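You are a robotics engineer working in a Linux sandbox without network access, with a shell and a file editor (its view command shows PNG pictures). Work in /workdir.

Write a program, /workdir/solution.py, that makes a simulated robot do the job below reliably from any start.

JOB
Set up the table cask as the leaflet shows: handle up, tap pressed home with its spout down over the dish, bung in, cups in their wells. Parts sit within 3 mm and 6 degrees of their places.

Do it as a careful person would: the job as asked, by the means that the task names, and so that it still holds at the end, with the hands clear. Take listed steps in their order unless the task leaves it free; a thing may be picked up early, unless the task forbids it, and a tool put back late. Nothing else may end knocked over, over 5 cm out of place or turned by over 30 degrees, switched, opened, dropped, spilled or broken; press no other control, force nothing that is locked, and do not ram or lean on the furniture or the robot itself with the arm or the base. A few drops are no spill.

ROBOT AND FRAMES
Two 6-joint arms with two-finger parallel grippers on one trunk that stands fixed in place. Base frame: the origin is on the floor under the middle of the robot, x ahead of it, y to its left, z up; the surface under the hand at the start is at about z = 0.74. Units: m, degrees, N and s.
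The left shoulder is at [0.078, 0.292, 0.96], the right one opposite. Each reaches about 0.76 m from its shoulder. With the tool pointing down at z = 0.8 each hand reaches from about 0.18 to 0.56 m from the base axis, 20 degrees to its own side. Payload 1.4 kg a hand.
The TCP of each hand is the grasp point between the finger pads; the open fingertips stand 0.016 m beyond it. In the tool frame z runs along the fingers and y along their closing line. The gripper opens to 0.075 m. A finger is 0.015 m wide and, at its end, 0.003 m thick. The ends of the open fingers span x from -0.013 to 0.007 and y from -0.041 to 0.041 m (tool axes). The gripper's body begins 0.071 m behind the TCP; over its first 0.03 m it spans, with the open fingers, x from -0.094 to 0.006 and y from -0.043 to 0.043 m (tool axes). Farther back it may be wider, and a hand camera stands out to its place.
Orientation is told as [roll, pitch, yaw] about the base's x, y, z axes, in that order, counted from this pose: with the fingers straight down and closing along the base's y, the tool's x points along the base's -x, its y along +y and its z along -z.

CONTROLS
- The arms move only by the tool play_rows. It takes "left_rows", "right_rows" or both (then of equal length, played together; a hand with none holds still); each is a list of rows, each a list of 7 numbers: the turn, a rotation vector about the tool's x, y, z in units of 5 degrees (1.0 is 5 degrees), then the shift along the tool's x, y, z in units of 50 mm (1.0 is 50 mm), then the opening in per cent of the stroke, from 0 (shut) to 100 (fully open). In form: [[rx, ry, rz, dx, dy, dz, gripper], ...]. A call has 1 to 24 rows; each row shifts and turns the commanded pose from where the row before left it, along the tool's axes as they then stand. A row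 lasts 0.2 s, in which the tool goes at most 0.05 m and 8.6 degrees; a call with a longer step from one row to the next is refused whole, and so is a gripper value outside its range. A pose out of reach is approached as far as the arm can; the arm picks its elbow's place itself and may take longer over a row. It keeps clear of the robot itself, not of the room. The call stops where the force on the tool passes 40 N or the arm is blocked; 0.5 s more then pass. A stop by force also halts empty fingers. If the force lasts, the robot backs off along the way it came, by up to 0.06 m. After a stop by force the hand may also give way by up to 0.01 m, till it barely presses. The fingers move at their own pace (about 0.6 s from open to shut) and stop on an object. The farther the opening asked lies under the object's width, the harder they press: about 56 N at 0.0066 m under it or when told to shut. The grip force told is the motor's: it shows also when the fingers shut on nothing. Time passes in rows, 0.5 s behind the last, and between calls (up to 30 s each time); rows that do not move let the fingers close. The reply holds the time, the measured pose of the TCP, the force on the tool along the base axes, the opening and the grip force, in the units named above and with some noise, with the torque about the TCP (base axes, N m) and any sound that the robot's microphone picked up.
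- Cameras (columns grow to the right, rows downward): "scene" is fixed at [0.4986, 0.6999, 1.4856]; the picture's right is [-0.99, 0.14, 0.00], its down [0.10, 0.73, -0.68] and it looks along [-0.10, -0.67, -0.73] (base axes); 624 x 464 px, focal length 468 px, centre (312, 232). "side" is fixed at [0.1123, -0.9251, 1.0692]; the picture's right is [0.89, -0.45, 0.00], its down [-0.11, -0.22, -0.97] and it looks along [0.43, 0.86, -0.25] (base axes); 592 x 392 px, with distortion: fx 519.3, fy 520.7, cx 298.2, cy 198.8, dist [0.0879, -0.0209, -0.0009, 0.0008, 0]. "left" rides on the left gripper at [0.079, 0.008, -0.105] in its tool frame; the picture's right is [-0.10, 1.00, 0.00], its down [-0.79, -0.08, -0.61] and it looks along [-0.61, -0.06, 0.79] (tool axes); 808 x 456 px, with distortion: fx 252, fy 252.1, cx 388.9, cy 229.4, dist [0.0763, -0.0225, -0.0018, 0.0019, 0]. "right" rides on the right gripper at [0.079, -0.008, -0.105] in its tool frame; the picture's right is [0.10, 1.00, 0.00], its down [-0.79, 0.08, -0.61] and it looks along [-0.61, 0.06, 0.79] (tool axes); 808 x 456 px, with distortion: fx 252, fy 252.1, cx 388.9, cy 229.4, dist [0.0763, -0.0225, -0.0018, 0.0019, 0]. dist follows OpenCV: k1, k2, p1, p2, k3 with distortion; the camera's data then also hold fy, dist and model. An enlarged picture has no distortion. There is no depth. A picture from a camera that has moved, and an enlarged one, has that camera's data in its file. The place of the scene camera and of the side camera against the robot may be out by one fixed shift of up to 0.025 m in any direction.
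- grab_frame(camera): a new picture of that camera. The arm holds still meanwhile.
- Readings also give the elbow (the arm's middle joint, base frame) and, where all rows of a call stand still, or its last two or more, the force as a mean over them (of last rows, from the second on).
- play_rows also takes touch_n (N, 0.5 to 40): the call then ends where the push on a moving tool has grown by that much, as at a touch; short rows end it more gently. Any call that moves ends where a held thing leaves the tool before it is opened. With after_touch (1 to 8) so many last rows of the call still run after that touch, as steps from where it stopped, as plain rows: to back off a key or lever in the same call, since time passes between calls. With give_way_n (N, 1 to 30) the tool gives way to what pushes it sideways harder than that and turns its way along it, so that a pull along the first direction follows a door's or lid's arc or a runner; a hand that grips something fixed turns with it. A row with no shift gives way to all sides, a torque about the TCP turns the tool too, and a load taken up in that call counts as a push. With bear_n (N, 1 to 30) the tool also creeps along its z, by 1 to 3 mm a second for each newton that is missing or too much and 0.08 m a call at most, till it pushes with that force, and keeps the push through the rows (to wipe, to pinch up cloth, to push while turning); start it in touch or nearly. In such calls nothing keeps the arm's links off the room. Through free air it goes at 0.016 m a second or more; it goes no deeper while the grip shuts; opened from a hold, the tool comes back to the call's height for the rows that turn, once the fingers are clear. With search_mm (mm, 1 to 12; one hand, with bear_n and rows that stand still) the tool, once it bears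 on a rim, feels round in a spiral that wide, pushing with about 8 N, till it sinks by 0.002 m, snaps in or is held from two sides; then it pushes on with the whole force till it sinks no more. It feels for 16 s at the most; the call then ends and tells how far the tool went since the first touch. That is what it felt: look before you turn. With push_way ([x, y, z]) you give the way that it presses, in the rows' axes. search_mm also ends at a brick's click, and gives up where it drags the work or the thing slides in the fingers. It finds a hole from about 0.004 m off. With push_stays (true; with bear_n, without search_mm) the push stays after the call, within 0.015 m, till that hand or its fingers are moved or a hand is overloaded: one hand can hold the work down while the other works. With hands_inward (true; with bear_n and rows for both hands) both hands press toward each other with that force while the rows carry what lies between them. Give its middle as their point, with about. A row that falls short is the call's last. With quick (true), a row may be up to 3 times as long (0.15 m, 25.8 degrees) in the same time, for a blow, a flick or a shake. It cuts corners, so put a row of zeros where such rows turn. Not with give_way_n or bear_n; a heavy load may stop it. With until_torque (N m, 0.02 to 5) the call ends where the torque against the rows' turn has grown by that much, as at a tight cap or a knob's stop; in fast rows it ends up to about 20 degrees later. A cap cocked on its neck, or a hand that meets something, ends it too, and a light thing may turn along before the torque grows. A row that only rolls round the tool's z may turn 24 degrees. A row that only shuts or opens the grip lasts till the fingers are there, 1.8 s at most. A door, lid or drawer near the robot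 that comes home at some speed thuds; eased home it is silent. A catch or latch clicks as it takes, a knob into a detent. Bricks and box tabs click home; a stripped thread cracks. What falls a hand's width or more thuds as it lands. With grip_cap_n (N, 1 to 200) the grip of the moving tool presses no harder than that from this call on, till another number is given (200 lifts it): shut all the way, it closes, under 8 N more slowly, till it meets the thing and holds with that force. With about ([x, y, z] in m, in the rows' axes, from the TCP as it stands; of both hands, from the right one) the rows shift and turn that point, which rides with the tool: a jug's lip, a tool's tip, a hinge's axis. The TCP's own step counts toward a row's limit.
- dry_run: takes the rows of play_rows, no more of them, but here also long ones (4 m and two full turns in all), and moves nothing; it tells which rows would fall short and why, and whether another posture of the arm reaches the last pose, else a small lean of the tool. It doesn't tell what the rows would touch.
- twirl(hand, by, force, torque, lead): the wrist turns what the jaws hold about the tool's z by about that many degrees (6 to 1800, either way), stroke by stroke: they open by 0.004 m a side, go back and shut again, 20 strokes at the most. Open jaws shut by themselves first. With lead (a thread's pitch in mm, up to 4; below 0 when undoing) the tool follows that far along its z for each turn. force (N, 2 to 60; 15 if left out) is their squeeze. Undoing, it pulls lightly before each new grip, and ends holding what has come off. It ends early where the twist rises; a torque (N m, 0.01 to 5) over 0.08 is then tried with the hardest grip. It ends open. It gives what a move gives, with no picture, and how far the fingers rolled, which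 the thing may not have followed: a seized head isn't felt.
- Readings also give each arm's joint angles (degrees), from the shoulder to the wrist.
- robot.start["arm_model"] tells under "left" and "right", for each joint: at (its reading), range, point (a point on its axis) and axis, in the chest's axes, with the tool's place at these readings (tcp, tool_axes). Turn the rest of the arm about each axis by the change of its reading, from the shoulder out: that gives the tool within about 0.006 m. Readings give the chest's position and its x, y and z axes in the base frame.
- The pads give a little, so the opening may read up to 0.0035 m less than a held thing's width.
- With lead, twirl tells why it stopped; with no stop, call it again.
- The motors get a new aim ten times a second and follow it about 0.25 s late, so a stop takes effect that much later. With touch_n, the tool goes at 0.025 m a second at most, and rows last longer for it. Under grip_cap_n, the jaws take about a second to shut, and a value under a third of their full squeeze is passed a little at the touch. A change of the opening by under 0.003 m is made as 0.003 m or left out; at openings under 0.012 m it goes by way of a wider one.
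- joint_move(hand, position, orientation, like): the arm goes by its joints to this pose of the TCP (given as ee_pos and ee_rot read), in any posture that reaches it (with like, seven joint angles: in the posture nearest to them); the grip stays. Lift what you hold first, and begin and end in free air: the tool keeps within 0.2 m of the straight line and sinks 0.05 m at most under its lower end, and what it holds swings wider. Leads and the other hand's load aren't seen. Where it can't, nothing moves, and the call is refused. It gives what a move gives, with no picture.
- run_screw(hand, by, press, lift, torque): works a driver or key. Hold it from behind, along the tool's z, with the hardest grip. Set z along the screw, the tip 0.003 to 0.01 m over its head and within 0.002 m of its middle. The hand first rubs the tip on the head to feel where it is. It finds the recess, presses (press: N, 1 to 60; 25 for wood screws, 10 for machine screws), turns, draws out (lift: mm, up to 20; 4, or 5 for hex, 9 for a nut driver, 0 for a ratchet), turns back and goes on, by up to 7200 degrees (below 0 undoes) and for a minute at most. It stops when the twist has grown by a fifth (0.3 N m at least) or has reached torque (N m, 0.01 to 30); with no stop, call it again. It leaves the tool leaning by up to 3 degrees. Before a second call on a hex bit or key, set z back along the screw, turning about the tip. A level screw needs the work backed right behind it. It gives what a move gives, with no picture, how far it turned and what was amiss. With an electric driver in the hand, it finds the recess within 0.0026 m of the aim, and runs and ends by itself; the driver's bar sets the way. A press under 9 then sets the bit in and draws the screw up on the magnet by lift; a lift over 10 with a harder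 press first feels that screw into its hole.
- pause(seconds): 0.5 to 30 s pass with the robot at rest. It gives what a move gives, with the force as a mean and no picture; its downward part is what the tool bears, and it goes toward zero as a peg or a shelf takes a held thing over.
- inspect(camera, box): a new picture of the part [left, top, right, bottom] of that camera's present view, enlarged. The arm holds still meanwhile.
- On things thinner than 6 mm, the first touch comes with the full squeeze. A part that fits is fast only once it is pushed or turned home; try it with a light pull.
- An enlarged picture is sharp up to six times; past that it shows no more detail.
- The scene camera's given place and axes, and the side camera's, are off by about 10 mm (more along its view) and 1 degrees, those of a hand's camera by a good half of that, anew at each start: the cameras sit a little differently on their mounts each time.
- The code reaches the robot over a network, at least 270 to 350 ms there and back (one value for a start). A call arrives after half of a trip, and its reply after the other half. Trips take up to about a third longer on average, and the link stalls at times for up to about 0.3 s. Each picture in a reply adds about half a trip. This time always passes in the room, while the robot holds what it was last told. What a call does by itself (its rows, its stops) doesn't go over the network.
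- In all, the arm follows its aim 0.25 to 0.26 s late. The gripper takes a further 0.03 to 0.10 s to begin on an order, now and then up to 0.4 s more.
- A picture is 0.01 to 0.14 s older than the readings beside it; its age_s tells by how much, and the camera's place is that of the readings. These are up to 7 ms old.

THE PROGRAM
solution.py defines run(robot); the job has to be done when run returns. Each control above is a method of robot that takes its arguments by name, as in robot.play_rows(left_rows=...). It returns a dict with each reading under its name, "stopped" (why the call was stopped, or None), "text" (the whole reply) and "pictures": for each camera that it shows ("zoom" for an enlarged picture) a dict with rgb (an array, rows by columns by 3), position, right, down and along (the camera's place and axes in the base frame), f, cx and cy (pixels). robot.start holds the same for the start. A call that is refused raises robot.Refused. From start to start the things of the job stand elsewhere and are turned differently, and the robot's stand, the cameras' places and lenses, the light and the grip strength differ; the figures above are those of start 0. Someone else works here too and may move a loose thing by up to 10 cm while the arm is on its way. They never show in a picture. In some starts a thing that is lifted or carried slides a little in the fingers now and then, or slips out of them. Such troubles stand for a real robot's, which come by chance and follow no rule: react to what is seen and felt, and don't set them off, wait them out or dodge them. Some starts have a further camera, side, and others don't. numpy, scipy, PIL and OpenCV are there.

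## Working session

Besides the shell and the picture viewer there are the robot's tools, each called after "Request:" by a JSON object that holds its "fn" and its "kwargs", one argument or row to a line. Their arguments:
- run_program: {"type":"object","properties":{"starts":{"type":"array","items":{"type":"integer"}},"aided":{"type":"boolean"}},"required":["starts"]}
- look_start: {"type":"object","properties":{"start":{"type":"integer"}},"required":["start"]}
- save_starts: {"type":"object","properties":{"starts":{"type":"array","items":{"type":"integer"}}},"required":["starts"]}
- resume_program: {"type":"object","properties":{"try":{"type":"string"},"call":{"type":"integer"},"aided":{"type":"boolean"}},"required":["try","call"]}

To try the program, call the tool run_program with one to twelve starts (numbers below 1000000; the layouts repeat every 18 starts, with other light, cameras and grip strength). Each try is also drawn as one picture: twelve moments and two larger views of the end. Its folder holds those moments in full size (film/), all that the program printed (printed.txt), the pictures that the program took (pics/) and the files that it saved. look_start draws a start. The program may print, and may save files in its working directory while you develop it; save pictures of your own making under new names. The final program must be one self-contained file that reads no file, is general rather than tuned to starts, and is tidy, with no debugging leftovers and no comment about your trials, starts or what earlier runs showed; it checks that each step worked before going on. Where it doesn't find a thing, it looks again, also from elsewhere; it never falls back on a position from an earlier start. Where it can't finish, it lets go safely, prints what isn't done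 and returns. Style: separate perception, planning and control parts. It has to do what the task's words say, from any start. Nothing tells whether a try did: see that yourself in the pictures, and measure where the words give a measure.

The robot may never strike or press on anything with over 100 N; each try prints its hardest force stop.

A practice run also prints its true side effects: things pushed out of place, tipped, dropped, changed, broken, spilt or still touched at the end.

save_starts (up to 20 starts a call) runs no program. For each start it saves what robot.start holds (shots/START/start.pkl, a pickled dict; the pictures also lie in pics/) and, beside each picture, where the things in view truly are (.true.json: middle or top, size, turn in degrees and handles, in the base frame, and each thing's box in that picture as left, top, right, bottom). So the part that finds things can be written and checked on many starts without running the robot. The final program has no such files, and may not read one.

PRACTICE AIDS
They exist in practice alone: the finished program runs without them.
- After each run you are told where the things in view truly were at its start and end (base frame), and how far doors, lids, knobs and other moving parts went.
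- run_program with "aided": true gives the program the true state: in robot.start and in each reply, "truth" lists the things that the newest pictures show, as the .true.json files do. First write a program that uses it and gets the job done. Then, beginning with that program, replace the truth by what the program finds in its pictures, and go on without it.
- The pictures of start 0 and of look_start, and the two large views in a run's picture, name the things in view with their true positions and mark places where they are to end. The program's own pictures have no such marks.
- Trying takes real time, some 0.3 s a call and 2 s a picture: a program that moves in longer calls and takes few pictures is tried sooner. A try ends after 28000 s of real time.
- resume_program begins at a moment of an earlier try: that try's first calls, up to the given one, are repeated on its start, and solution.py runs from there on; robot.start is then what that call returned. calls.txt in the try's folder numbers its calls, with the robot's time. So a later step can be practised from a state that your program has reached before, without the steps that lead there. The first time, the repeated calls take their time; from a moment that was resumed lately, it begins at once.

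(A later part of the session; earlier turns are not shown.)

```bash
cd /workdir; cat src/50_finder*; cat dev/lg.sh; cat dev/dbg.py
```

```text
# ======================================================================================
# Perception: finding things anywhere on the table
# ======================================================================================

WORK_AREA = np.array([(0.17, -0.62), (0.76, 0.62)])
LEAFLET_AREA = np.array([(0.6, -0.5), (1.0, 0.5)])
FOUND_MATCH = 0.7
SMALL = 45 * MM


def directions(count):
    z = np.linspace(-1, 1, count + 2)[1:-1]
    a = np.arange(count) * np.pi * (3 - 5 ** 0.5)
    return np.c_[np.sqrt(1 - z * z) * np.cos(a), np.sqrt(1 - z * z) * np.sin(a), z]


class Sketch:
    """A mesh's outline as seen from all round: for each direction, points and their tangents."""

    VIEWS = directions(200)
    COUNT = 64

    def __init__(self, mesh):
        self.mesh = mesh
        corners = mesh.triangles.reshape(-1, 3)
        self.middle = (corners.min(0) + corners.max(0)) / 2
        self.radius = norm(corners - self.middle).max()
        distance = 0.5 + self.radius
        paper = Picture(dict(rgb=np.zeros((400, 400, 3)), f=150 * distance / self.radius, cx=200, cy=200,
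                             right=X, down=Y, along=Z, position=np.zeros(3)))
        points, tangents = [], []
        for view in self.VIEWS:
            outline = Outline(mesh, inverse(frame(-view, (0.3, 0.9, 0.1), self.middle + distance * view)), paper)
            pick = np.linspace(0, len(outline) - 1, self.COUNT).astype(int)
            points.append(outline.local[pick])
            tangents.append(unit(np.diff(mesh.ends[outline.line[pick]], axis=1)[:, 0]))
        self.points, self.tangents = np.float32(points), np.float32(tangents)


class View:
    """A picture made ready for the search; hidden marks what the arms and tall known things cover."""

    def __init__(self, world, camera, picture, sought):
        self.camera, self.picture, self.C = camera, picture, inverse(camera.T)
        self.hidden = np.zeros(picture.size[::-1], np.uint8)
        shapes = [(thing.T, solid.corners) for thing in world.known() for solid in thing.kind.solids
                  if not thing.goes_with(sought) and thing.kind not in (PLINTH, RACK)]
        for limb in world.limbs:
            shapes += [(limb.T, solid.corners) for solid in finger_solids(round(limb.opening / MM))]
            if limb is not camera.limb:
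                shapes += [(shift(centre), BEVELS * radius)
                           for centre, radius in zip(ball_centres(limb.frames()), BALL_RADII)]
        for T, corners in shapes:
            points = apply(self.C @ T, corners)
            if points[:, 2].min() > 0.01:
                hull = cv2.convexHull(np.clip(picture.project(points), -9000, 9000).astype(np.int32))
                cv2.fillConvexPoly(self.hidden, hull, 1)
        self.hidden = cv2.dilate(self.hidden, np.ones((5, 5), np.uint8)) > 0

    def places(self, points):
        """Rows and columns of points in the camera's frame, and which of them are in sight."""
        pixels = self.picture.project(points)
        inside = self.picture.holds(pixels) & (points[..., 2] > 0.02)
        u, v = np.moveaxis((pixels * inside[..., None] + 0.5).astype(int), -1, 0)
        return v, u, inside & ~self.hidden[v, u]

    def near_edges(self, points, reach):
        """Which points of the room have an edge within reach."""
        points = apply(self.C, points)
        v, u, seen = self.places(points)
        return seen & (self.picture.edge_gaps()[:, v, u, 1].min(0) < reach * self.picture.f / points[:, 2] + 2)

    def scores(self, sketch, poses, slack):
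        """How well the sketch lies on edges, give or take slack, in each of these poses."""
        T = (self.C @ poses).astype(np.float32)
        view = np.argmax((inverse(T)[:, :3, 3] - sketch.middle) @ sketch.VIEWS.T, 1)
        points = apply(T, sketch.points[view])
        tangents = sketch.tangents[view] @ np.swapaxes(T[:, :3, :3], 1, 2)
        along = tangents[..., :2] - points[..., :2] * tangents[..., 2:] / points[..., 2:]
        way = np.round(np.arctan2(-along[..., 0], along[..., 1]) * EDGE_WAYS / np.pi).astype(int) % EDGE_WAYS
        v, u, seen = self.places(points)
        slack = np.maximum(slack * self.picture.f / points[..., 2:], 2)
        near, clutter = (np.clip(1 - self.picture.edge_gaps()[ways, v, u] / slack, 0, 1) @ [0.35, 0.65]
                         for ways in (way, (way + EDGE_WAYS // 2) % EDGE_WAYS))
        return np.where(seen, near - 0.4 * clutter, 0.15).mean(1)


def distinct(poses, points, apart, count):
    """The first poses that put some points apart from where the poses before them do."""
    moved = apply(poses, points)
    open_ = np.ones(len(poses), bool)
    chosen = []
    while open_.any() and len(chosen) < count:
        chosen.append(np.argmax(open_))
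        open_ &= norm(moved - moved[chosen[-1]]).max(1) > apart
    return chosen


class Finder:
    """hints are the spots where one camera alone has seen something."""

    def __init__(self, world, eyes):
        self.world, self.eyes = world, eyes
        self.rng = np.random.default_rng(0)
        self.sketches = {}
        self.hints = []

    def sketch(self, thing):
        """The Sketch of a thing with all that it bears."""
        riders = self.world.riders(thing)
        places = [inverse(thing.T) @ rider.T for rider in riders]
        key = (thing.kind, *(tuple(np.round(T[:3, 3], 2)) for T in places))
        if key not in self.sketches:
            self.sketches[key] = Sketch(sum((rider.kind.mesh.moved(T) for rider, T in zip(riders, places)),
                                            thing.kind.mesh))
        return self.sketches[key]

    def rests(self, thing, sketch, view, area, count, anyhow):
        """Random poses of a thing in an area, on the table or on something flat: at rest, or turned anyhow."""
        spots = np.c_[self.rng.uniform(*area, (4 * count, 2)), np.full(4 * count, TABLE_Z)]
        free = np.ones(len(spots), bool)
        for other in self.world.known():
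            if not other.goes_with(thing) and not other.limb:
                local = apply(inverse(other.T), spots + 8 * MM * Z)
                covered = np.min([solid.box_distance(local) for solid in other.kind.solids], 0) < 0
                if other.kind in FLAT_TOPS and thing.kind.mass:
                    spots[covered, 2] += FLAT_TOPS[other.kind]
                else:
                    free &= ~covered
        if sketch.radius < 0.1:
            free &= view.near_edges(spots + sketch.radius / 2 * Z, sketch.radius / 2)
        spots = spots[free][:count]
        rests = thing.kind.rests
        odds = np.where(np.arange(len(rests)) == 0, 1, 1 if thing.kind is TAP else 0.6)
        if anyhow:
            turned = pose(Rotation.random(500, self.rng).as_matrix())
            lowest = apply(turned, thing.kind.points)[..., 2].min(1)
            rests, odds = shift(np.outer(-lowest - 4 * MM, Z)) @ turned, np.ones(len(turned))
        rests = np.array([shift(-apply(rest, sketch.middle) * [1, 1, 0]) @ rest for rest in rests])
        turns = self.rng.uniform(-1, 1, len(spots)) * (40 * DEG if thing.kind is LEAFLET else np.pi)
        return (pose(p=spots) @ spin(Z, turns)
                @ rests[self.rng.choice(len(rests), len(spots), p=odds / odds.sum())])

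    def search(self, thing, view, area, count, keep, by_place=False, anyhow=False):
        """The poses in an area that best fit a view; distinct in place or in pose."""
        sketch = self.sketch(thing)
        poses = self.rests(thing, sketch, view, area, count, anyhow)
        if not len(poses):
            return []
        marks = sketch.middle + sketch.radius * np.array([Z, -Z] if thing.kind.round else [Z, -Z, X, Y])
        slack = np.clip(sketch.radius / 4, 5 * MM, 25 * MM)
        for seeds in (200, 100, 50, 30, 0):
            scores = np.concatenate([view.scores(sketch, part, slack)
                                     for part in np.array_split(poses, 1 + len(poses) // 4000)])
            poses = poses[np.argsort(-scores)[:3000]]
            if seeds:
                brood = 120 if anyhow else 30
                poses = np.repeat(poses[distinct(poses, marks, 1.5 * slack, seeds)], brood, 0)
                jolts = self.rng.normal(size=(2, len(poses), 3)) * 0.6 * slack
                jolts[:, ::brood] = 0
                middle = pose(p=apply(poses, sketch.middle[None])[:, 0])
                poses = (middle @ pose(turn(jolts[0] * [anyhow, anyhow, 1] * 1.5 / sketch.radius), jolts[1] * [1, 1, 0])
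                         @ inverse(middle) @ poses)
                slack *= 0.62
        return poses[distinct(poses, marks.mean(0, keepdims=True) if by_place else marks,
                              sketch.radius * (0.7 if by_place else 0.3), keep)]

    def overlaps(self, thing):
        points = apply(thing.T, thing.kind.points)
        return any(solid.distance(apply(inverse(other.T), points)).min() < -7 * MM
                   for other in self.world.known() if other is not thing for solid in other.kind.solids)

    def fit(self, thing, T, camera, picture):
        """Puts a thing where a Fit from the pose T finds it. Gives the Fit, or None if it is poor."""
        rise, tilt = (8, 8) if thing.tumbled else (0.7, 0.5)
        thing.put(T, (3, 3, rise / 2), (tilt / 2, tilt / 2, 6))
        mesh = self.sketch(thing).mesh
        for rider in self.world.riders(thing):
            rider.known = False
        guess = camera.guess().inverse() @ thing.guess()
        fit = Fit(mesh, picture, guess.T, self.world.filter.cov_of(guess),
                  self.world.screens(camera)(thing), np.zeros(6))
        if fit.match < FOUND_MATCH or fit.outline.share < 0.4 or self.overlaps(thing):
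            return None
        thing.put(T, (60, 60, rise), (tilt, tilt, 30))
        self.world.filter.learn(camera.guess().inverse() @ thing.guess(), fit.T, fit.weight, fit.pull)
        for rider in self.world.riders(thing):
            rider.known = True
        return fit

    def evidence(self, thing, match, length):
        """The length of outline that is found less that which is not; standing upright is likelier."""
        return (2 * match - 1) * length * (1 if thing.kind is TAP or thing.T[2, 2] > 0.9 else 0.85)

    def options(self, things, camera, picture, area):
        """The few (thing, pose) that best explain a close picture."""
        options = []
        for thing in things:
            view = View(self.world, camera, picture, thing)
            poses = [*self.search(thing, view, area, 6000, 7)]
            if thing.tumbled:
                poses += [*self.search(thing, view, area, 40000, 7, anyhow=True)]
            for T in poses:
                with self.world.imagined():
                    fit = self.fit(thing, T, camera, picture)
                    if fit:
                        options.append((self.evidence(thing, 0.15 + fit.merit, fit.outline.length), thing, T))
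        return [option[1:] for option in sorted(options, key=lambda option: -option[0])[:5]]

    def identify(self, things, camera, middle):
        """Looks closely at a spot and tells which of the things is there, if any.

        A small thing has to show in two cameras, or plainly in that of a near hand.
        """
        radius = max(self.sketch(thing).radius for thing in things)
        picture = self.eyes.zoom(camera, middle + unit(CUBE) * (1.3 * radius + 25 * MM))
        area = middle[:2] + np.array([[-1], [1]]) * (20 * MM + 0.3 * radius)
        shots, best = None, (0, None, None)
        for thing, T in self.options(things, camera, picture, area):
            with self.world.imagined():
                self.fit(thing, T, camera, picture)
                shots = shots or [(camera, picture)] + [
                    (other, self.eyes.zoom(other, thing.middle + unit(CUBE) * (1.3 * radius + 15 * MM)))
                    for other in self.world.cameras if other is not camera and self.eyes.oriented(other)
                    and self.eyes.in_sight(other, thing) > 0.25]
                self.eyes.track(thing, shots, UPSETS[:1])
                found = self.eyes.matches(thing, shots)
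                votes = sum(1 if match > FOUND_MATCH else -0.5 * (match < 0.5) for match, _ in found.values())
                plain = thing.kind.radius > 2 * SMALL or (
                    camera.limb and norm(camera.T[:3, 3] - middle) < 0.5 and found.get(camera, [0])[0] > 0.85)
                if self.overlaps(thing):
                    continue
                if votes >= 1.5 or plain and votes >= 1:
                    evidence = sum(self.evidence(thing, *values) for values in found.values())
                    best = max(best, (evidence, thing, T), key=lambda option: option[0])
                elif votes > 0.5 and all(norm(thing.middle[:2] - spot) > 50 * MM for spot in self.hints):
                    self.hints.append(thing.middle[:2])
        _, thing, T = best
        if thing:
            self.fit(thing, T, camera, picture)
            self.eyes.track(thing, shots, UPSETS[:1])
            self.hints = [spot for spot in self.hints if norm(thing.middle[:2] - spot) > 25 * MM]
        return thing

    def sweep(self, camera, picture, things):
        """Searches one camera's view for those of the things that are missing."""
        empty = {}
        for thing in things:
            if thing.known or thing.base or not self.eyes.oriented(camera):
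                continue
            small = thing.kind.radius < SMALL
            area = LEAFLET_AREA if thing.kind is LEAFLET else WORK_AREA
            view = View(self.world, camera, picture, thing)
            for T in self.search(thing, view, area, 30000, 5 if small else 3, by_place=True):
                middle = apply(T, self.sketch(thing).middle)
                tried = empty.setdefault(small or thing.kind, [])
                if any(norm(middle - spot) < 15 * MM for spot in tried):
                    continue
                tried.append(middle)
                rivals = {other.kind: other for other in self.world.things[::-1]
                          if small and other.kind.radius < SMALL and not other.known and not other.base}
                if self.identify(list({**rivals, thing.kind: thing}.values()), camera, middle) is thing:
                    break

    def scan(self, cameras):
        """Searches the views of these cameras for all that is missing.

        The largest things come first, since they tell where the other cameras are.
        """
        pictures = {camera: self.eyes.zoom(camera) for camera in cameras}
        for things in (self.world.things[:3], self.world.things):
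            for camera, picture in pictures.items():
                if not all(thing.known for thing in things) and self.eyes.orient(camera, picture):
                    self.sweep(camera, picture, things)
            for camera, picture in pictures.items():
                self.eyes.oriented(camera) or self.eyes.orient(camera, picture)
#!/bin/bash
# lg.sh RUN [from-pattern] : condensed log
grep -v "mark 0" /workdir/runs/$1/log.txt | sed 's/np.float64//g; s/array//g; s/; the commanded pose is now the measured one//; s/  */ /g' | awk -v p="${2:-.}" '$0~p{f=1} f' | cut -c1-${W:-190}
import time, traceback
from PIL import Image
np.set_printoptions(precision=3,suppress=True,linewidth=170)
NAMES={'cask plinth':PLINTH,'cask saddle':SADDLE,'table cask':CASK,'wooden bung':BUNG,'drip dish':DISH,'tasting cup':CUP,'brass tap':TAP,'tap block':BLOCK,'saddle rack':RACK}
class D: job=None; n=0; t=0; calls=0; log=None; reply=None; t0=time.time(); rocks=0
def log(*a):
    if D.log is None: D.log=open('log.txt','w')
    print(f'{D.calls:4d} {D.t:6.0f}',*a,file=D.log,flush=True)
def say(*a): log(*a); print(D.calls,*a)
def tw(A,B): return (pose_twist(inverse(A)@B)/np.repeat([MM,DEG],3)).round(1)
def wrap(cls,name):
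    old=getattr(cls,name)
    def deco(f): setattr(cls,name,lambda s,*a,**k:f(lambda:old(s,*a,**k),s,*a,**k))
    return deco
def save(camera,picture,tag=''):
    w=D.job.world; im=np.ascontiguousarray(picture.rgb.copy()); scr=w.screens(camera); C=inverse(camera.T)
    for th in w.known():
        o=Outline(th.kind.mesh,C@th.T,picture,scr(th),300)
        if len(o)==0: continue
        off,st=edge_peaks(picture,o,3); good=(st*np.exp(-0.5*off**2)).max(1)>0.15
        for u,g in zip(o.pixels,good): cv2.circle(im,tuple(np.round(u*16).astype(int)),12,(0,255,0) if g else (255,0,255),-1,cv2.LINE_AA,4)
    Image.fromarray(im).save(f'v{D.calls:04d}{tag}_{camera.name}.jpg',quality=85)
def dump(tag=''):
    import pickle
    w=D.job.world; ix=lambda b:None if b is None else ('L',w.limbs.index(b)) if isinstance(b,Limb) else ('T',w.things.index(b))
    pickle.dump(dict(f=w.filter.save(),things=[(ix(t.base),t.known) for t in w.things],limbs=[(l.aim,l.reading,l.torques,l.opening) for l in w.limbs],homes={w.things.index(k):v for k,v in D.job.homes.items()},
        start=D.start,arms=[(a.droop,a.friction,a.grip,a.gripped,a.exit) for a in D.job.hands.arms.values()],calls=D.calls),open(f'w{D.calls:04d}{tag}.pkl','wb'))
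class Proxy:
    def __init__(s,r): s.r=r; s.start=r.start; s.Refused=r.Refused
    def __getattr__(s,k):
        def f(**kw):
            r=getattr(s.r,k)(**kw); D.calls+=1; D.t=r.get('t',D.t)
            if k!='inspect': D.reply=r
            if r.get('stopped'): log('STOPPED',k,r['stopped'].replace('stopped in row','row').split(';')[0][:90])
            for l in r['text'].split('\n'):
                if 'sound' in l.lower() or 'heard' in l.lower(): log('SOUND',l[:100])
            return r
        return f
@wrap(Eyes,'track')
def _(old,s,thing,shots,upsets):
    T=thing.T; m=old(); main=len(upsets)>2
    if main and (m is None or m<0.8 or far_apart(T,thing.T,4*MM,6*DEG)) or m==0: log('    track',thing.kind.name,'main' if main else 'mark',m and round(m,2),[c.name for c,_ in shots],tw(T,thing.T))
    if main and m is not None and m<0.7:
        for c,p in shots: save(c,p)
    return m
@wrap(Finder,'identify')
def _(old,s,things,camera,middle):
    th=old(); log('  identify',camera.name,things[-1].kind.name,middle[:2],'->',th and (th.kind.name,th.middle,round(yaw_of(th.T)/DEG),th.T[2,:3].round(1))); return th
@wrap(Job,'survey')
def _(old,s):
    old(); out=''
    for t in s.robot.start.get('truth',[]):
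        if t['name'] in NAMES:
            d=[norm((x.middle-t['centre'])[:2]) for x in s.world.all(NAMES[t['name']]) if x.known]
            if not d or min(d)>0.008: out+=f" {t['name']} {d and round(min(d)*1e3)}"
    say('survey missing',[t.kind.name for t in s.missing()],'off:',out)
    for c in s.world.cameras: save(c,s.eyes.zoom(c),'s')
    dump('s')
@wrap(Job,'fetch')
def _(old,s,thing): log('FETCH',thing.kind.name,thing.middle); old(); log('  fetched',thing.middle)
@wrap(Hands,'put_down')
def _(old,s,thing,move,by_sight=True): old(); log('  put down',thing.kind.name,'air' if move.in_air else 'table',tw(move.goal,thing.T))
@wrap(Arm,'follow')
def _(old,s,path,*a,**k):
    q0=s.limb.q; old(); d=(s.limb.q-path[-1])/DEG
    if abs(d).max()>3: log('    lag',s.limb.name,d.round(1),'path',(np.r_[[q0],path[-3:]]/DEG).round().astype(int).tolist(),D.reply['text'].split('\n')[0][:150])
@wrap(Hands,'grasp')
def _(old,s,thing,move,*a):
    try: old()
    except Strayed: log('    missed? opening',round(move.limb.opening/MM,1),tw(thing.T@move.grasp,move.limb.T)); raise
@wrap(Eyes,'find_handle')
def _(old,s,cask): T=cask.T; old(); log('  find_handle',tw(T,cask.T))
@wrap(Eyes,'find_in_hand')
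def _(old,s,th): T=th.T; r=old(); log('  find_in_hand',r,tw(T,th.T)); return r
@wrap(Tapping,'push_home')
def _(old,s):
    l=s.helper.limb; log('    helper',l.name,'most',round(most_force(l,l.q,counter_force(s.cask.T,l.T))),l.T[:3,2].round(1),'pusher',round(most_force(s.limb,s.limb.q,-s.seat.up))); dump('p'); n=D.pushes=0; r=old()
    say('tap',r,'at',s.seat.forces[D.pushes-1],'N drift',round(s.cradle.errors(s.cask)[0]/MM)); return r
@wrap(Job,'recover')
def _(old,s,trouble): dump('t'); D.troubles=getattr(D,'troubles',0)+1; log('TROUBLE',trouble,'@',[f.name for f in traceback.extract_tb(trouble.__traceback__) if f.name not in('_','<lambda>')][-3:]); return old()
@wrap(Job,'fill')
def _(old,s,seat):
    log('FILL',seat.kind.name,seat.T[:3,3]); dump(); old()
    th=min(s.world.all(seat.kind),key=lambda t:seat.errors(t)[0]); e=seat.errors(th); log('  =>',f'{e[0]/MM:.1f} mm {e[1]/DEG:.1f} deg',tw(seat.T,th.T))
    if not seat.holds(th): log('off',seat.kind.name,tw(seat.T,th.T))
@wrap(Planner,'next_move')
def _(old,s,thing,seat,before=None):
    t=time.time(); m=old()
    log('  plan',m and (m.limb.name,''.join('A' if x.giver else 'T' for x in m.via),round(m.cost,1),round(m.width/MM),(m.grasp[:3,3]/MM).round(),m.grasp[:3,2].round(1)),f'{time.time()-t:.0f}s'); return m
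@wrap(Hands,'pick')
def _(old,s,thing,move): old(); log('  picked',round(move.limb.opening/MM,1),tw(move.grasp,inverse(thing.place.value)))
@wrap(Hands,'tow')
def _(old,s,base,handle,move):
    T=base.T; g=move.goal@inverse(handle.T)@T; log('TOW',base.kind.name,tw(T,g),move.limb.name,move.width); old(); say('towed',base.kind.name,tw(T,g)[[0,1,5]],'got',tw(T,base.T)[[0,1,5]])
@wrap(Arm,'rock')
def _(old,s,*a): D.rocks+=1; return old()
@wrap(Arm,'line_up')
def _(old,s,tool,point,way,gap,tol,tries=10):
    n=D.rocks; m=old()
    if tries: D.last=f'    line_up J{s.lead_joint(point,way)+1} {D.rocks-n} rocks {m/MM:.2f}'
    else: log(D.last,f'seen {m/MM:.2f}')
    return m
@wrap(Seating,'look_after_push')
def _(old,s):
    old(); w=s.hands.world; pl=w.one(PLINTH); x=''; D.pushes=getattr(D,'pushes',0)+1
    if s.seat.kind is TAP: x=f" cask {tw(pl.T@CASK_SEAT,s.seat.base.T)} sad {[round(float(np.arcsin((inverse(pl.T)@t.T)[1,2])/DEG),1) for t in w.all(SADDLE)]}"
    log('    pushed',tw(s.seat.base.T@s.place,s.thing.T),x)
def slim(st):
    st={k:v for k,v in st.items() if k!='text'}; st['pictures']={k:{**p,'rgb':p['rgb'].shape} for k,p in st['pictures'].items()}; return st
def fat(st):
    st=dict(st); st['pictures']={k:{**p,'rgb':np.zeros(p['rgb'],np.uint8)} for k,p in st['pictures'].items()}; return st
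def restore(j,d):
    w=j.world; w.filter.restore(d['f'])
    for t,(b,k) in zip(w.things,d['things']):
        t.known=k; t.base=None if b is None else (w.limbs if b[0]=='L' else w.things)[b[1]]
        if t.limb: t.limb.held=t
    for l,v in zip(w.limbs,d['limbs']): l.aim,l.reading,l.torques,l.opening=v
    for a in j.hands.arms.values(): a.grip=0 if a.limb.held else 100*a.limb.opening/STROKE; a.gripped=a.limb.opening
    for a,v in zip(j.hands.arms.values(),d.get('arms',[])): a.droop,a.friction,a.grip,a.gripped,a.exit=v
    j.homes={w.things[k]:v for k,v in d['homes'].items()}; j.seats=leaflet_steps(w); D.calls=d['calls']
STATE=None
def experiment(j): j.finish()
def run(robot):
    p=Proxy(robot)
    if STATE:
        import pickle,base64,zlib
        d=pickle.loads(zlib.decompress(base64.b64decode(STATE))); D.start=d['start']; p.start=fat(D.start); D.job=j=Job(p); restore(j,d)
    else: D.start=slim(robot.start); D.job=j=Job(p)
    try: experiment(j) if STATE else j.run()
    finally:
        say('errors',' '.join(f"{s.kind.name[:3]} {min(s.errors(t) for t in j.world.all(s.kind))[0]/MM:.1f}/{min(s.errors(t) for t in j.world.all(s.kind))[1]/DEG:.1f}" for s in j.seats),f'troubles {getattr(D,"troubles",0)} t {D.t:.0f} real {time.time()-D.t0:.0f}')
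```

```bash
cd /workdir; cat src/10_shapes*; cat src/60_space*; ls runs | tail -20
```

```text
# ======================================================================================
# The kit: shapes of its parts (in millimetres) and where the leaflet puts them
# ======================================================================================

class Kind:
    """What all things of one kind have in common.

    pieces are meshes whose hulls make up the solid. rests are the poses in which the thing can
    lie on a level face at height zero, and stands those in which it may be put down. copies is how
    many turns about its z leave it the same.
    """

    def __init__(self, name, mesh, pieces=None, rests=(np.eye(4),), stands=None, copies=1, mass=0.0):
        self.name, self.mesh, self.mass = name, mesh, mass
        self.rests, self.stands = rests, stands or rests
        self.solids = [Solid(piece.triangles) for piece in pieces or [mesh]]
        self.round = copies > 2
        self.same = spin(Z, np.arange(copies) * 2 * np.pi / copies)
        corners = mesh.triangles.reshape(-1, 3)
        self.middle = (corners.min(0) + corners.max(0)) / 2
        self.radius = norm(corners - self.middle).max()
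        self.points = surface_points(mesh, np.clip(self.radius / 4, 6 * MM, 18 * MM))


def lying(mesh, up):
    """The rest of a mesh on that face of its hull whose inner normal is nearest to up."""
    faces = ConvexHull(mesh.triangles.reshape(-1, 3)).equations
    face = faces[np.argmin(faces[:, :3] @ unit(up))]
    return shift(0, 0, -face[3]) @ pose(swing(-face[:3], Z))


PLINTH_TOP = 24
WELL_DEPTH = 11
CUP_WELLS = [(98, 50), (-98, 50), (98, -40), (-98, -40)]
DISH_WELL = (0, -73)
SLOTS = [(0, 77), (0, -7)]
RACK_TOP = 17
RACK_SLOTS = [(0, 30), (0, -30)]
BLOCK_TOP = 20
BLOCK_HOLES = [(-30, 0, 5.8), (30, 0, 6.7)]


def plinth_kind():
    body = box((-130, -110, 0), (130, 110, PLINTH_TOP))
    rims = [circle(*well, 18.85) for well in CUP_WELLS] + [circle(*DISH_WELL, 24.9)]
    rims += [rectangle(*slot, 70.3, 12.4) for slot in SLOTS]
    return Kind('plinth', sum((mark(rim, PLINTH_TOP) for rim in rims), body))


def block_kind():
    body = box((-60, -30, 0), (60, 30, BLOCK_TOP))
    return Kind('tap block', sum((mark(circle(*hole), BLOCK_TOP) for hole in BLOCK_HOLES), body))


def saddle_kind():
    """The origin is in the middle of the shoulders; the tenon points down."""
    def both_sides(half):
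        return half + [(-x, z) for x, z in half[::-1]]

    horn = [(44, 29.8), (54, 73.7), (44, 73.7), (14, 43.8)]
    foot = [(50, 0), (50, 11.7), (44, 29.8)]
    mesh = plate(both_sides([(35, -10), (35, 0)] + foot + horn[1:]), -5.8, 5.8, hub=(0, 5))
    pieces = [both_sides(foot + horn[-1:]), horn, both_sides(horn)[4:], both_sides([(35, -10), (35, 0)])]
    return Kind('saddle', mesh, [plate(piece, -6, 6) for piece in pieces],
                [lying(mesh, Y), lying(mesh, Z)], [lying(mesh, Z)], copies=2, mass=0.04)


def cask_kind():
    """The origin is in the middle of the blind head; z points to the tap, y to the handle."""
    low = [(43.9, 0), (44.7, 1.75), (46.9, 14), (49.9, 32), (51.7, 50), (52.4, 58)]
    staves = low + [(51.85, 70)] + [(r, 140 - z) for r, z in low[::-1]]
    body = lathe([(0, 2), (38, 2), (38, 0)] + staves + [(38, 140), (38, 138), (0, 138)], 20,
                 (2, 4, 5, 7, 8, 10, 11, 13, 14, 16), round_=False)
    tap_boss = rod((0, -20, 137), (0, -20, 152), 12, 24, (2,)) + mark(circle(0, -20, 5.8, 20), 152)
    bung_boss = rod((0, 0, 40), (0, 0, 63), 12, 24, (2,)) + mark(circle(0, 0, 6.4, 20), 63)
    handle = [rod((0, 82, 70), (0, 82, 114), 7.8)]
    handle += [rod((0, 40, z), (0, 77, z), 2.75, 12, ()) for z in (62, 122)]
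    handle += [rod((0, 77, z), (0, 82, end), 2.75, 8, ()).blank() for z, end in ((62, 70), (122, 114))]
    pieces = [body, tap_boss, bung_boss.moved(shift(0, 0, 32 * MM) @ spin(X, -90 * DEG))] + handle
    mesh = sum(pieces[1:], body)
    rests = [np.eye(4)] + [shift(0, 0, 52 * MM) @ pose(swing(up, Z)) for up in (Y, X - Y / 3, -X - Y / 3)]
    return Kind('cask', mesh, pieces, rests, rests[:1], mass=0.3)


def tap_kind():
    """The origin is at the shoulder; z points to the front, y to the key."""
    key = plate([(11.8, 27), (11.8, 29), (10.6, 30.1), (-10.6, 30.1), (-11.8, 29), (-11.8, 27),
                 (-10.6, 25.8), (10.6, 25.8)], 14.3, 22.7)
    key.crease[:] = False
    barrel = lathe([(0, -11), (3.95, -11), (5.46, -9.5), (5.46, 0), (8.95, 0), (8.95, 38), (7, 40), (0, 40)],
                   24, (1, 3, 4, 6))
    rest = [rod((0, 0, 28), (0, -24, 28), 4, 16), rod((0, 0, 28), (0, 15.3, 28), 3.5, 16), key]
    mesh = sum(rest, barrel)
    pieces = [rod((0, 0, -11), (0, 0, 0), 5.5, 12), rod((0, 0, 0), (0, 0, 40), 9, 12)] + rest
    sides = [shift(0, 0, 9 * MM) @ pose(swing((x, 0.2, 0), Z)) for x in (0.98, -0.98)]
    return Kind('tap', mesh, pieces, sides + [lying(mesh, -Z)], sides, mass=0.06)


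def turned_kind(name, profile, creases, side, mass, pieces=None):
    mesh = lathe(profile, 32, creases)
    rests = [lying(mesh, up) for up in (Z, -Z, side)]
    return Kind(name, mesh, pieces or [lathe(profile, 16)], rests, rests[:1], 24, mass)


def leaflet_kind():
    """The origin is in the middle of the sheet's foot; the sheet leans back towards x."""
    sheet = box((0, -210, 0), (2, 210, 303)).moved(shift(0, 0, 2 * MM) @ spin(Y, 29.3 * DEG))
    return Kind('leaflet', sheet + box((0, -210, 0), (191, 210, 2)))


PLINTH = plinth_kind()
RACK = Kind('saddle rack', box((-60, -55, 0), (60, 55, RACK_TOP)), copies=2)
BLOCK = block_kind()
LEAFLET = leaflet_kind()
SADDLE = saddle_kind()
CASK = cask_kind()
TAP = tap_kind()
DISH = turned_kind('dish', [(0, 0), (24, 0), (24, 22), (20.8, 22), (20.8, 3), (0, 3)], (1, 2, 3), X, 0.03)
CUP = turned_kind('cup', [(0, 0), (17.1, 0), (18.15, 17), (20.2, 33), (22, 46), (18.9, 46), (15, 4), (0, 4)],
                  (1, 4, 5), (1, 0, 0.1), 0.03)
BUNG = turned_kind('bung', [(0, 0), (4.85, 0), (6.25, 1.4), (6.25, 11), (11, 11), (11, 27), (9, 29), (0, 29)],
                   (1, 3, 4, 5, 6), X, 0.01, [rod((0, 0, 0), (0, 0, 11), 6.25), rod((0, 0, 11), (0, 0, 29), 11)])


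FLAT_TOPS = {PLINTH: PLINTH_TOP * MM, RACK: RACK_TOP * MM, BLOCK: BLOCK_TOP * MM}


def at(*millimetres):
    return shift(np.array(millimetres) * MM)


RACK_SEATS = [at(*slot, RACK_TOP) for slot in RACK_SLOTS]
SADDLE_SEATS = [at(*slot, PLINTH_TOP) for slot in SLOTS]
DISH_SEAT = at(*DISH_WELL, PLINTH_TOP - WELL_DEPTH)
CUP_SEATS = [at(*well, PLINTH_TOP - WELL_DEPTH) for well in CUP_WELLS]
CASK_SEAT = at(0, 105, PLINTH_TOP + 100) @ spin(X, 90 * DEG)
TAP_SEAT = at(0, -20, 152)
BUNG_SEAT = at(0, 52, 32) @ spin(X, -90 * DEG)


# ======================================================================================
# Planning: free space and routes through it
# ======================================================================================

FAR = 35 * MM
ARM_ROOM = 4 * MM
TRAVEL_ROOM = 30 * MM
TABLE_GRAZE = 2 * MM
BATCH = 600


def solid_gap(solids, poses, points, radii=0):
    """Least distance, up to FAR, of some solids from points or balls given in each of the poses."""
    gaps = np.full(len(poses), FAR)
    radii = np.broadcast_to(radii, len(points))
    middle = points.mean(0)
    centres = poses[:, :3, :3] @ middle + poses[:, :3, 3]
    reach = (norm(points - middle) + radii).max() + FAR
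    for solid in solids:
        within = np.flatnonzero(solid.box_distance(centres) < reach)
        for first in range(0, len(within), BATCH):
            near = within[first:first + BATCH]
            moved = apply(poses[near].astype(np.float32), points.astype(np.float32))
            distance = solid.box_distance(moved) - radii
            close = distance < np.minimum(gaps[near], FAR)[:, None]
            distance[close] = solid.distance(moved[close]) - np.broadcast_to(radii, close.shape)[close]
            gaps[near] = np.minimum(gaps[near], distance.min(1))
    return gaps


def hand_gap(gap, tools, openings):
    """Least distance of the fingers and the hand's body from what the function gap measures."""
    jaw = np.multiply.outer(openings, Y / 2)
    body = ARM_BALLS[6]
    return np.min([gap(tools, body[:, :3], body[:, 3] + ARM_ROOM)]
                  + [gap(tools @ shift(side * jaw), points) for side, points in FINGER_POINTS.items()], 0)


def body_gap(solids, T):
    """The function that measures distances from some solids at the pose T."""
    return lambda poses, *balls: solid_gap(solids, inverse(T) @ poses, *balls)


@functools.cache
def finger_solids(*openings):
    """Solids that cover the fingers at all of these openings, given in millimetres."""
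    return [Solid([np.split(finger_mesh(opening * MM, part).triangles, 2)[side] for opening in openings])
            for part in (FINGER[1:4], FINGER[3:]) for side in (0, 1)]


class Space:
    """What one arm may run into: the table, the things, the trunk, itself and the other arm.

    other_q and jaws, if given, stand for the other arm's joint angles and for its openings.
    """

    def __init__(self, world, limb, without=(), other_q=None, jaws=None):
        self.limb = limb
        other = world.other(limb)
        frames = other.frames(other_q)
        jaws = np.round(np.array(jaws or [other.opening]) / MM)
        self.gaps = [body_gap(finger_solids(*jaws), frames[6]), body_gap(TRUNK.solids, np.eye(4))]
        self.gaps += [body_gap(thing.kind.solids, thing.T) for thing in world.known()
                      if not any(map(thing.goes_with, (limb, *without)))]
        self.other = ball_centres(frames)

    def solid_gap(self, poses, points, radii=0):
        return np.min([gap(poses, points, radii) for gap in self.gaps], 0)

    def gap(self, poses, points, radii=0):
        heights = poses[:, 2, :3] @ points.T + poses[:, 2, 3:] - radii
        gaps = np.minimum(heights.min(1) - TABLE_Z + TABLE_GRAZE, self.solid_gap(poses, points, radii))
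        reach = (norm(points) + radii).max() + BALL_RADII + FAR
        near = norm(poses[:, None, :3, 3] - self.other) < reach
        for j in np.flatnonzero(near.any(0)):
            k = near[:, j]
            centres = np.einsum('nij,ni->nj', poses[k, :3, :3], self.other[j] - poses[k, :3, 3])
            apart = cdist(centres, points) - radii - BALL_RADII[j] - ARM_ROOM
            gaps[k] = np.minimum(gaps[k], apart.min(1))
        return gaps

    def clearance(self, q, openings, load=None):
        """Least distance of the arm from anything, for a stack of joint angles.

        load are the points, in the tool's frame, of what the hand carries.
        """
        if len(q) > BATCH:
            halves = zip(np.array_split(q, 2), np.array_split(np.broadcast_to(openings, len(q)), 2))
            return np.concatenate([self.clearance(*half, load) for half in halves])
        frames = self.limb.frames(q)
        gaps = [hand_gap(self.gap, frames[:, 6], openings)]
        for link in (2, 3, 4):
            balls = ARM_BALLS[link]
            gaps.append(self.gap(frames[:, link], balls[:, :3], balls[:, 3] + ARM_ROOM))
        centres = ball_centres(frames)
        hand, upper = BALL_LINKS == 6, BALL_LINKS < 3
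        apart = norm(centres[:, hand, None] - centres[:, None, upper])
        gaps.append(4 * (apart - BALL_RADII[hand, None] - BALL_RADII[upper]).min((1, 2)))
        if load is not None:
            gaps.append(self.gap(frames[:, 6], load))
        return np.min(gaps, 0)


JOINT_REACH = np.array([0.5, 0.5, 0.4, 0.25, 0.2, 0.14])


def joint_distance(a, b):
    """About how far the hand's farthest point goes between two sets of joint angles."""
    return norm((a - b) * JOINT_REACH)


def route(space, start, goal, opening, load, rng, steady=False):
    """Joint angles that lead from start to goal well clear of everything, or None.

    With steady, the hand keeps its load from tilting more than the ends of the way call for.
    """
    ends = np.array([start, goal])
    end_gaps = space.clearance(ends, opening, load)
    ups = unit(np.linspace(*space.limb.frames(ends)[:, 6, 2, :3], 9))

    def free(q):
        near_ends = (end_gaps - 2 * MM + 0.12 * joint_distance(q[:, None], ends)).min(1)
        tilts = angle_between(space.limb.frames(q)[:, None, 6, 2, :3], ups).min(1)
        return (space.clearance(q, opening, load) > np.minimum(near_ends, room)) & (steady * tilts < sway * DEG)

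    def open_between(a, b):
        return free(np.linspace(a, b, 3 + int(joint_distance(a, b) / (14 * MM)))[1:-1]).all()

    for count, noise, room, sway in ((60, 0.5, TRAVEL_ROOM, 9), (150, 1, 20 * MM, 11), (400, 1.5, 12 * MM, 16),
                                     (400, 1.5, 12 * MM, 30), (400, 2, 9 * MM, 60)):
        share = np.clip(rng.uniform(-0.5, 1.5, (count, 1)), 0, 1)
        size = rng.uniform(0.1, 1, (count, 1))
        q = start + share * (goal - start) + size * noise * rng.normal(size=(count, 6)) * 15 * DEG
        tools = space.limb.frames(q)[:, 6]
        inward = unit(space.limb.root[:3, 3] - tools[:, :3, 3]) * [1, 1, 0]
        tools[:, :3, 3] += size * (0.2 * Z + inward * rng.uniform(0, 0.15, (count, 1)))
        if steady:
            R = tools[:, :3, :3]
            R[:] = swing(np.einsum('nij,nj->ni', R, ups[0] + share * (ups[-1] - ups[0])), Z) @ R
        q = space.limb.solve(tools)
        q = q[space.limb.margin(q) > 0]
        nodes = np.r_[ends, q[free(q)]]
        lengths = joint_distance(nodes[:, None], nodes) + 0.03
        lengths *= 1 + noise * lengths
        checked = set()
        while len(checked) < 2 * count:
            before = dijkstra(lengths, indices=1, return_predecessors=True)[1]
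            if before[0] < 0:
                break
            chain = [0]
            while chain[-1] != 1:
                chain.append(before[chain[-1]])
            for a, b in zip(chain, chain[1:]):
                if (a, b) not in checked:
                    checked.add((a, b))
                    if not open_between(nodes[a], nodes[b]):
                        lengths[a, b] = lengths[b, a] = np.inf
                        break
            else:
                return nodes[chain]
    return None
025_start6
025_start7
025_start8
025_start9
026_start10
026_start22
026_start6
027_start19
027_start23
027_start25
027_start26
027_start28
027_start29
027_start30
027_start32
027_start33
027_start35
027_start38
027_start39
028_start33
```

```bash
cd /workdir; W=170 dev/lg.sh 027_start38 | awk '$1>=560' | grep -v "line_up\|identify" | head -120
```

```text
 576 1353 pushed [ 0. -0.5 1.1 -0.3 0.1 -0.1] 
 581 1360 => 1.1 mm 0.4 deg [ 0.3 -0.8 1.1 -0.4 0.1 -0.1]
 581 1360 FILL bung [ 0.546 -0.001 0.916]
 581 1360 plan ('left', '', (4.2), 22, ([-5., 5., 29.]), ([ 0.5, -0.5, -0.7])) 1s
 597 1404 picked 20.5 [-0.7 0.1 0.4 -0.5 -0.1 0.2]
 597 1404 plan ('left', '', (2.5), 22, ([-4., 4., 29.]), ([ 0.5, -0.5, -0.7])) 0s
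 610 1431 pushed [-0.5 0. -0.2 0.2 -0.2 0.1] 
 614 1440 pushed [-0.6 0. -0.2 -0. 0. 0.1] 
 618 1447 => 0.1 mm 0.1 deg [ 0.1 -0.3 -0.2 -0.2 0. 120.2]
 618 1447 FILL cup [ 0.525 -0.099 0.753]
 618 1447 plan ('right', '', (4.1), 43, ([ 3., 3., 40.]), ([-0.5, -0.5, -0.7])) 1s
 636 1501 picked 42.2 [-2. -0.1 -0.5 -0.3 -0.8 0.1]
 636 1501 plan ('right', '', (1.8), 44, ([ 2., 3., 41.]), ([-0.5, -0.5, -0.7])) 1s
 649 1533 pushed [ 0.6 0.2 0.3 -0. 0.2 -0.3] 
 653 1539 => 0.3 mm 0.0 deg [ 0.2 -0.5 0.3 -0. 0.1 -75.3]
 653 1539 FILL cup [0.523 0.098 0.753]
 653 1539 plan ('left', '', (7.3), 43, ([ 7., -7., 48.]), ([-0.6, 0.6, -0.5])) 1s
 671 1588 picked 42.9 [ 0.9 0.2 1.6 -0.1 -0.2 -0.2]
 671 1588 plan ('left', '', (1.7), 45, ([ 6., -6., 46.]), ([-0.6, 0.6, -0.5])) 1s
 688 1629 pushed [ 0.7 -0.1 0.4 0.3 0.2 0.1] 
 693 1637 => 0.3 mm 0.4 deg [ 0.3 -0.4 0.1 0.4 -0. -74.9]
 693 1637 FILL cup [ 0.435 -0.099 0.753]
 693 1637 plan ('right', '', (4.1), 43, ([ 2., -4., 40.]), ([-0.3, 0.5, -0.8])) 1s
 700 1661 track cup main 0 ['scene', 'right'] [0. 0. 0. 0. 0. 0.]
 702 1661 track cup main 0 ['scene', 'right'] [ 0. -0. 0. 0. 0. 0.]
 702 1661 missed? opening 60.0 [-12.8 0.5 -47.5 0.2 0.6 0. ]
 702 1661 TROUBLE the cup is not where it was @ ['pick', 'grasp', 'see']
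 708 1661 FILL cup [ 0.435 -0.099 0.753]
 708 1661 plan ('right', '', (3.8), 43, ([-3., 3., 40.]), ([ 0.4, -0.4, -0.8])) 1s
 722 1698 picked 41.4 [ 1. -0.2 -0.5 0.3 0.3 0. ]
 722 1698 plan ('right', '', (1.6), 43, ([-4., 4., 40.]), ([ 0.4, -0.4, -0.8])) 1s
 734 1741 pushed [-0.5 0.8 0.5 0. 0.1 -0.1] 
 737 1747 => 1.1 mm 0.2 deg [ 0.8 -0.9 1. -0.1 -0.3 179.9]
 737 1747 FILL cup [0.433 0.096 0.753]
 737 1747 plan ('right', '', (4.1), 43, ([-4., 2., 39.]), ([ 0.7, -0.4, -0.6])) 2s
 749 1771 picked 41.4 [-0.2 -0.4 -0.5 0.4 0.1 -0.3]
 749 1771 plan ('right', '', (2.2), 43, ([-4., 2., 39.]), ([ 0.7, -0.4, -0.6])) 1s
 769 1832 pushed [-0.8 -0.6 0.1 0.1 0.5 -0.1] 
 774 1838 => 0.3 mm 0.0 deg [ 0.8 -0.3 0. 0. -0. 119.9]
 774 1838 FILL saddle [0.551 0. 0.764]
 774 1838 plan ('right', '', (3.7), 16, ([-0., 81., 87.]), ([ 0. , -0.5, -0.9])) 1s
 788 1862 picked 15.6 [-0.4 -0.4 0.5 0.1 0.3 0.1]
 793 1862 => 1.6 mm 0.7 deg [ 1.7 -1.1 -0.9 0.4 0. 0.5]
 793 1862 FILL cask [0.579 0. 0.864]
 793 1862 plan ('right', '', (1.8), 18, ([ 0., 81., 86.]), ([ 0. , -0.5, -0.9])) 1s
 813 1917 pushed [-0.3 -0.2 0.4 -0.1 0.4 0. ] 
 818 1925 => 0.3 mm 0.3 deg [-0.3 -0.3 0.3 -0.1 0.3 0. ]
 818 1925 FILL saddle [0.551 0. 0.764]
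 818 1925 plan ('right', '', (3.7), 16, ([-0., 81., 87.]), ([-0. , -0.5, -0.9])) 1s
 835 1962 picked 15.6 [-1.6 -0.3 0.1 -0.3 -0.1 0.7]
 840 1962 => 2.8 mm 0.5 deg [ 2.4 -2.4 -1.8 0.4 0. 0.3]
 840 1962 off saddle [ 2.4 -2.4 -1.8 0.4 0. 0.3]
 840 1962 FILL saddle [ 0.551 -0. 0.764]
 848 2001 lag right [ 1.6 -1.3 -2.6 3.5 1.7 1. ] path [[-15, -24, 142, 44, -40, -60], [19, 12, 117, 53, -1, -34], [23, 22, 110, 58, 3, -30], [25, 32, 103, 63, 7, -27]] t:
 849 2006 lag right [ 0.7 -0.7 -1. 4.1 2.1 0.2] path [[27, 31, 100, 67, 9, -26], [27, 39, 97, 67, 10, -24], [27, 41, 96, 67, 10, -24], [27, 43, 95, 68, 10, -24]] t: 2006.
 854 2012 track cask main 0 ['scene', 'right'] [0. 0. 0. 0. 0. 0.]
 856 2012 track cask main 0 ['scene', 'right'] [0. 0. 0. 0. 0. 0.]
 856 2012 TROUBLE the cask is not where it was @ ['empty_hands', 'put_down', 'see']
 867 2031 find_handle [ 0.5 1.3 0.4 0. -0. 0.1]
 867 2031 FILL cask [0.579 0. 0.864]
 867 2031 plan ('right', '', (4.0), 16, ([ 0., 80., 87.]), ([-0. , -0.3, -1. ])) 1s
 884 2075 track cask main 0.96 ['scene', 'side', 'right'] [ 10.6 24.3 -17.6 15. -1.1 8.2]
 887 2075 picked 15.6 [-2.3 0.1 -1.1 -3.2 14.9 7.6]
 887 2075 plan ('right', '', (1.7), 18, ([-0., 83., 87.]), ([-0.1, -0.5, -0.8])) 1s
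 906 2136 pushed [-0. 0.4 -0.3 0.2 0.1 0.4] 
 911 2143 => 0.5 mm 0.1 deg [ 0.1 -0.1 -0.4 0.1 -0. 0. ]
 936 2167 track bung main 0.72 ['scene', 'right'] [ 0.3 -1.3 -16.4 -0.7 -0.2 0. ]
 936 2167 FILL bung [ 0.546 -0.001 0.915]
 936 2167 plan ('right', '', (6.0), 22, ([-8., 4., 31.]), ([ 0.7, -0.4, -0.6])) 1s
 940 2188 track bung main 0.74 ['scene', 'right'] [-0. 0.1 -0.1 -0.1 0.1 0. ]
 942 2192 track bung main None ['right'] [0. 0. 0. 0. 0. 0.]
 951 2217 track bung main 0.74 ['scene', 'right'] [ 0.7 -0.6 -0.5 -2.8 -2. 0. ]
 951 2217 picked 23.6 [-3.5 0.4 0.1 -1.2 2.7 1.4]
 951 2217 plan ('right', '', (1.5), 26, ([-6., 4., 34.]), ([ 0.7, -0.4, -0.6])) 0s
 952 2223 lag right [ 0.3 1.5 0.9 3.9 -1. 0.7] path [[39, 35, 80, 23, 28, 26], [38, 23, 92, 9, 21, 13]] t: 2222.6
 955 2228 lag right [ 0.1 1.4 0.8 4.2 -1.7 0.5] path [[39, 25, 94, 13, 19, 13], [38, 23, 92, 9, 21, 13]] t: 2228.1
 958 2234 lag right [ 0.1 1.3 0.7 4.1 -1.3 0.4] path [[39, 24, 93, 13, 19, 13], [38, 23, 92, 9, 21, 13]] t: 2233.6
 960 2237 TROUBLE the arm does not follow @ ['run', 'approach', 'travel']
 963 2239 track bung main 0 ['scene', 'right'] [0. 0. 0. 0. 0. 0.]
 965 2239 track bung main 0 ['scene', 'right'] [0. 0. 0. 0. 0. 0.]
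 967 2239 find_in_hand True [ 15.8 -5.7 4.2 -8.9 -20.7 -2.1]
 967 2239 FILL cask [ 0.578 -0. 0.864]
 968 2259 lag right [ 1.6 -3. -1.5 -6.7 -8.2 5. ] path [[39, 24, 93, 13, 19, 13], [33, 20, 98, 18, 16, 11], [-8, 30, 112, 11, -1, -2]] t: 2258.7
 971 2264 lag right [ 1.5 -2.9 -1.4 -6.8 -8.7 4.9] path [[-7, 27, 110, 5, -9, 4], [-8, 30, 112, 11, -1, -2]] t: 2264.4
 974 2270 lag right [ 1.5 -2.9 -1.4 -6.8 -8.9 4.8] path [[-7, 27, 110, 5, -10, 3], [-8, 30, 112, 11, -1, -2]] t: 2270.2
 976 2274 TROUBLE the arm does not follow @ ['empty_hands', 'put_down', 'travel']
 979 2275 track bung main 0 ['scene', 'right'] [ 0. 0. -0. 0. 0. 0.]
 981 2275 track bung main 0 ['scene', 'right'] [ 0. 0. -0. 0. 0. 0.]
 983 2275 find_in_hand False [ 0. 0. -0. 0. 0. 0.]
 984 2291 lag right [ 1.4 -3.6 -1.4 -6.7 -7. 3.1] path [[-7, 27, 110, 5, -10, 4], [-10, 26, 117, 10, 5, 9]] t: 2290.8
 987 2296 lag right [ 1.2 -3.1 -1.3 -7.8 -6.8 3.2] path [[-9, 22, 116, 3, -2, 13], [-10, 26, 117, 10, 5, 9]] t: 2296.5
 990 2302 lag right [ 1.2 -2.9 -1.4 -7.8 -6.7 3.3] path [[-9, 23, 116, 2, -2, 13], [-10, 26, 117, 10, 5, 9]] t: 2302.3
 992 2306 TROUBLE the arm does not follow @ ['find_again', 'put_down', 'travel']
 995 2308 track bung main 0 ['scene', 'right'] [-0. 0. 0. 0. 0. 0.]
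 997 2308 track bung main 0 ['scene', 'right'] [-0. 0. 0. 0. 0. 0.]
 999 2308 find_in_hand False [-0. 0. 0. 0. 0. 0.]
1000 2321 lag right [ 1.8 -2.7 -2.6 -5.2 -6.6 4.1] path [[-9, 23, 116, 2, -2, 13], [-14, 28, 113, 11, -1, -3]] t: 2320.6
1003 2326 lag right [ 1.5 -2.6 -2.5 -5.4 -7.1 3.9] path [[-12, 26, 111, 6, -8, 1], [-14, 28, 113, 11, -1, -3]] t: 2326.3
1006 2332 lag right [ 1.5 -2.7 -2.3 -5.7 -7.3 3.9] path [[-12, 26, 111, 6, -9, 1], [-14, 28, 113, 11, -1, -3]] t: 2332.0
1008 2336 TROUBLE the arm does not follow @ ['find_again', 'put_down', 'travel']
1011 2337 track bung main 0 ['scene', 'right'] [0. 0. 0. 0. 0. 0.]
1013 2337 track bung main 0 ['scene', 'right'] [0. 0. 0. 0. 0. 0.]
1015 2337 find_in_hand False [0. 0. 0. 0. 0. 0.]
1016 2353 lag right [ 1.3 -3.1 -1.9 -6.5 -7.3 2.3] path [[-12, 26, 111, 5, -9, 1], [-18, 26, 118, 10, 5, 9]] t: 2353.3
1019 2359 lag right [ 1.3 -3.1 -1.7 -6.6 -7.2 2.6] path [[-17, 22, 116, 4, -2, 12], [-18, 26, 118, 10, 5, 9]] t: 2359.1
1022 2365 lag right [ 1.3 -3. -1.8 -6.7 -7.3 2.5] path [[-17, 22, 116, 4, -2, 12], [-18, 26, 118, 10, 5, 9]] t: 2364.8
1024 2368 FILL cask [ 0.578 -0. 0.864]
1025 2374 lag right [ 2. -3.4 -1. -7.1 -8. 3. ] path [[-17, 23, 116, 3, -2, 12], [-21, 26, 117, 10, 6, 9]] t: 2374.1
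1028 2380 lag right [ 1.9 -3.3 -1.2 -7.1 -8.1 3.1] path [[-19, 23, 115, 4, -3, 12], [-21, 26, 117, 10, 6, 9]] t: 2379.8
1031 2386 lag right [ 1.8 -3.3 -1.2 -7.1 -8.2 3.1] path [[-19, 23, 115, 3, -3, 13], [-21, 26, 117, 10, 6, 9]] t: 2385.5
1033 2389 TROUBLE the arm does not follow @ ['empty_hands', 'put_down', 'travel']
1036 2391 track bung main 0 ['scene', 'right'] [0. 0. 0. 0. 0. 0.]
1038 2391 track bung main 0 ['scene', 'right'] [0. 0. 0. 0. 0. 0.]
1040 2391 find_in_hand False [0. 0. 0. 0. 0. 0.]
1041 2409 lag right [ 1.4 -2.9 -2.7 -4. -6. 3.7] path [[-19, 23, 115, 4, -3, 13], [-20, 28, 114, 10, 0, -1]] t: 2408.7
1044 2414 lag right [ 1.2 -2.9 -2.6 -4.3 -6.4 3.4] path [[-19, 25, 112, 7, -6, 3], [-20, 28, 114, 10, 0, -1]] t: 2414.5
1047 2420 lag right [ 1.2 -3. -2.4 -4.5 -6.4 3.3] path [[-19, 25, 112, 6, -7, 2], [-20, 28, 114, 10, 0, -1]] t: 2420.2
1049 2424 TROUBLE the arm does not follow @ ['find_again', 'put_down', 'travel']
1052 2426 track bung main 0 ['scene', 'right'] [0. 0. 0. 0. 0. 0.]
1054 2426 track bung main 0 ['scene', 'right'] [0. 0. 0. 0. 0. 0.]
```

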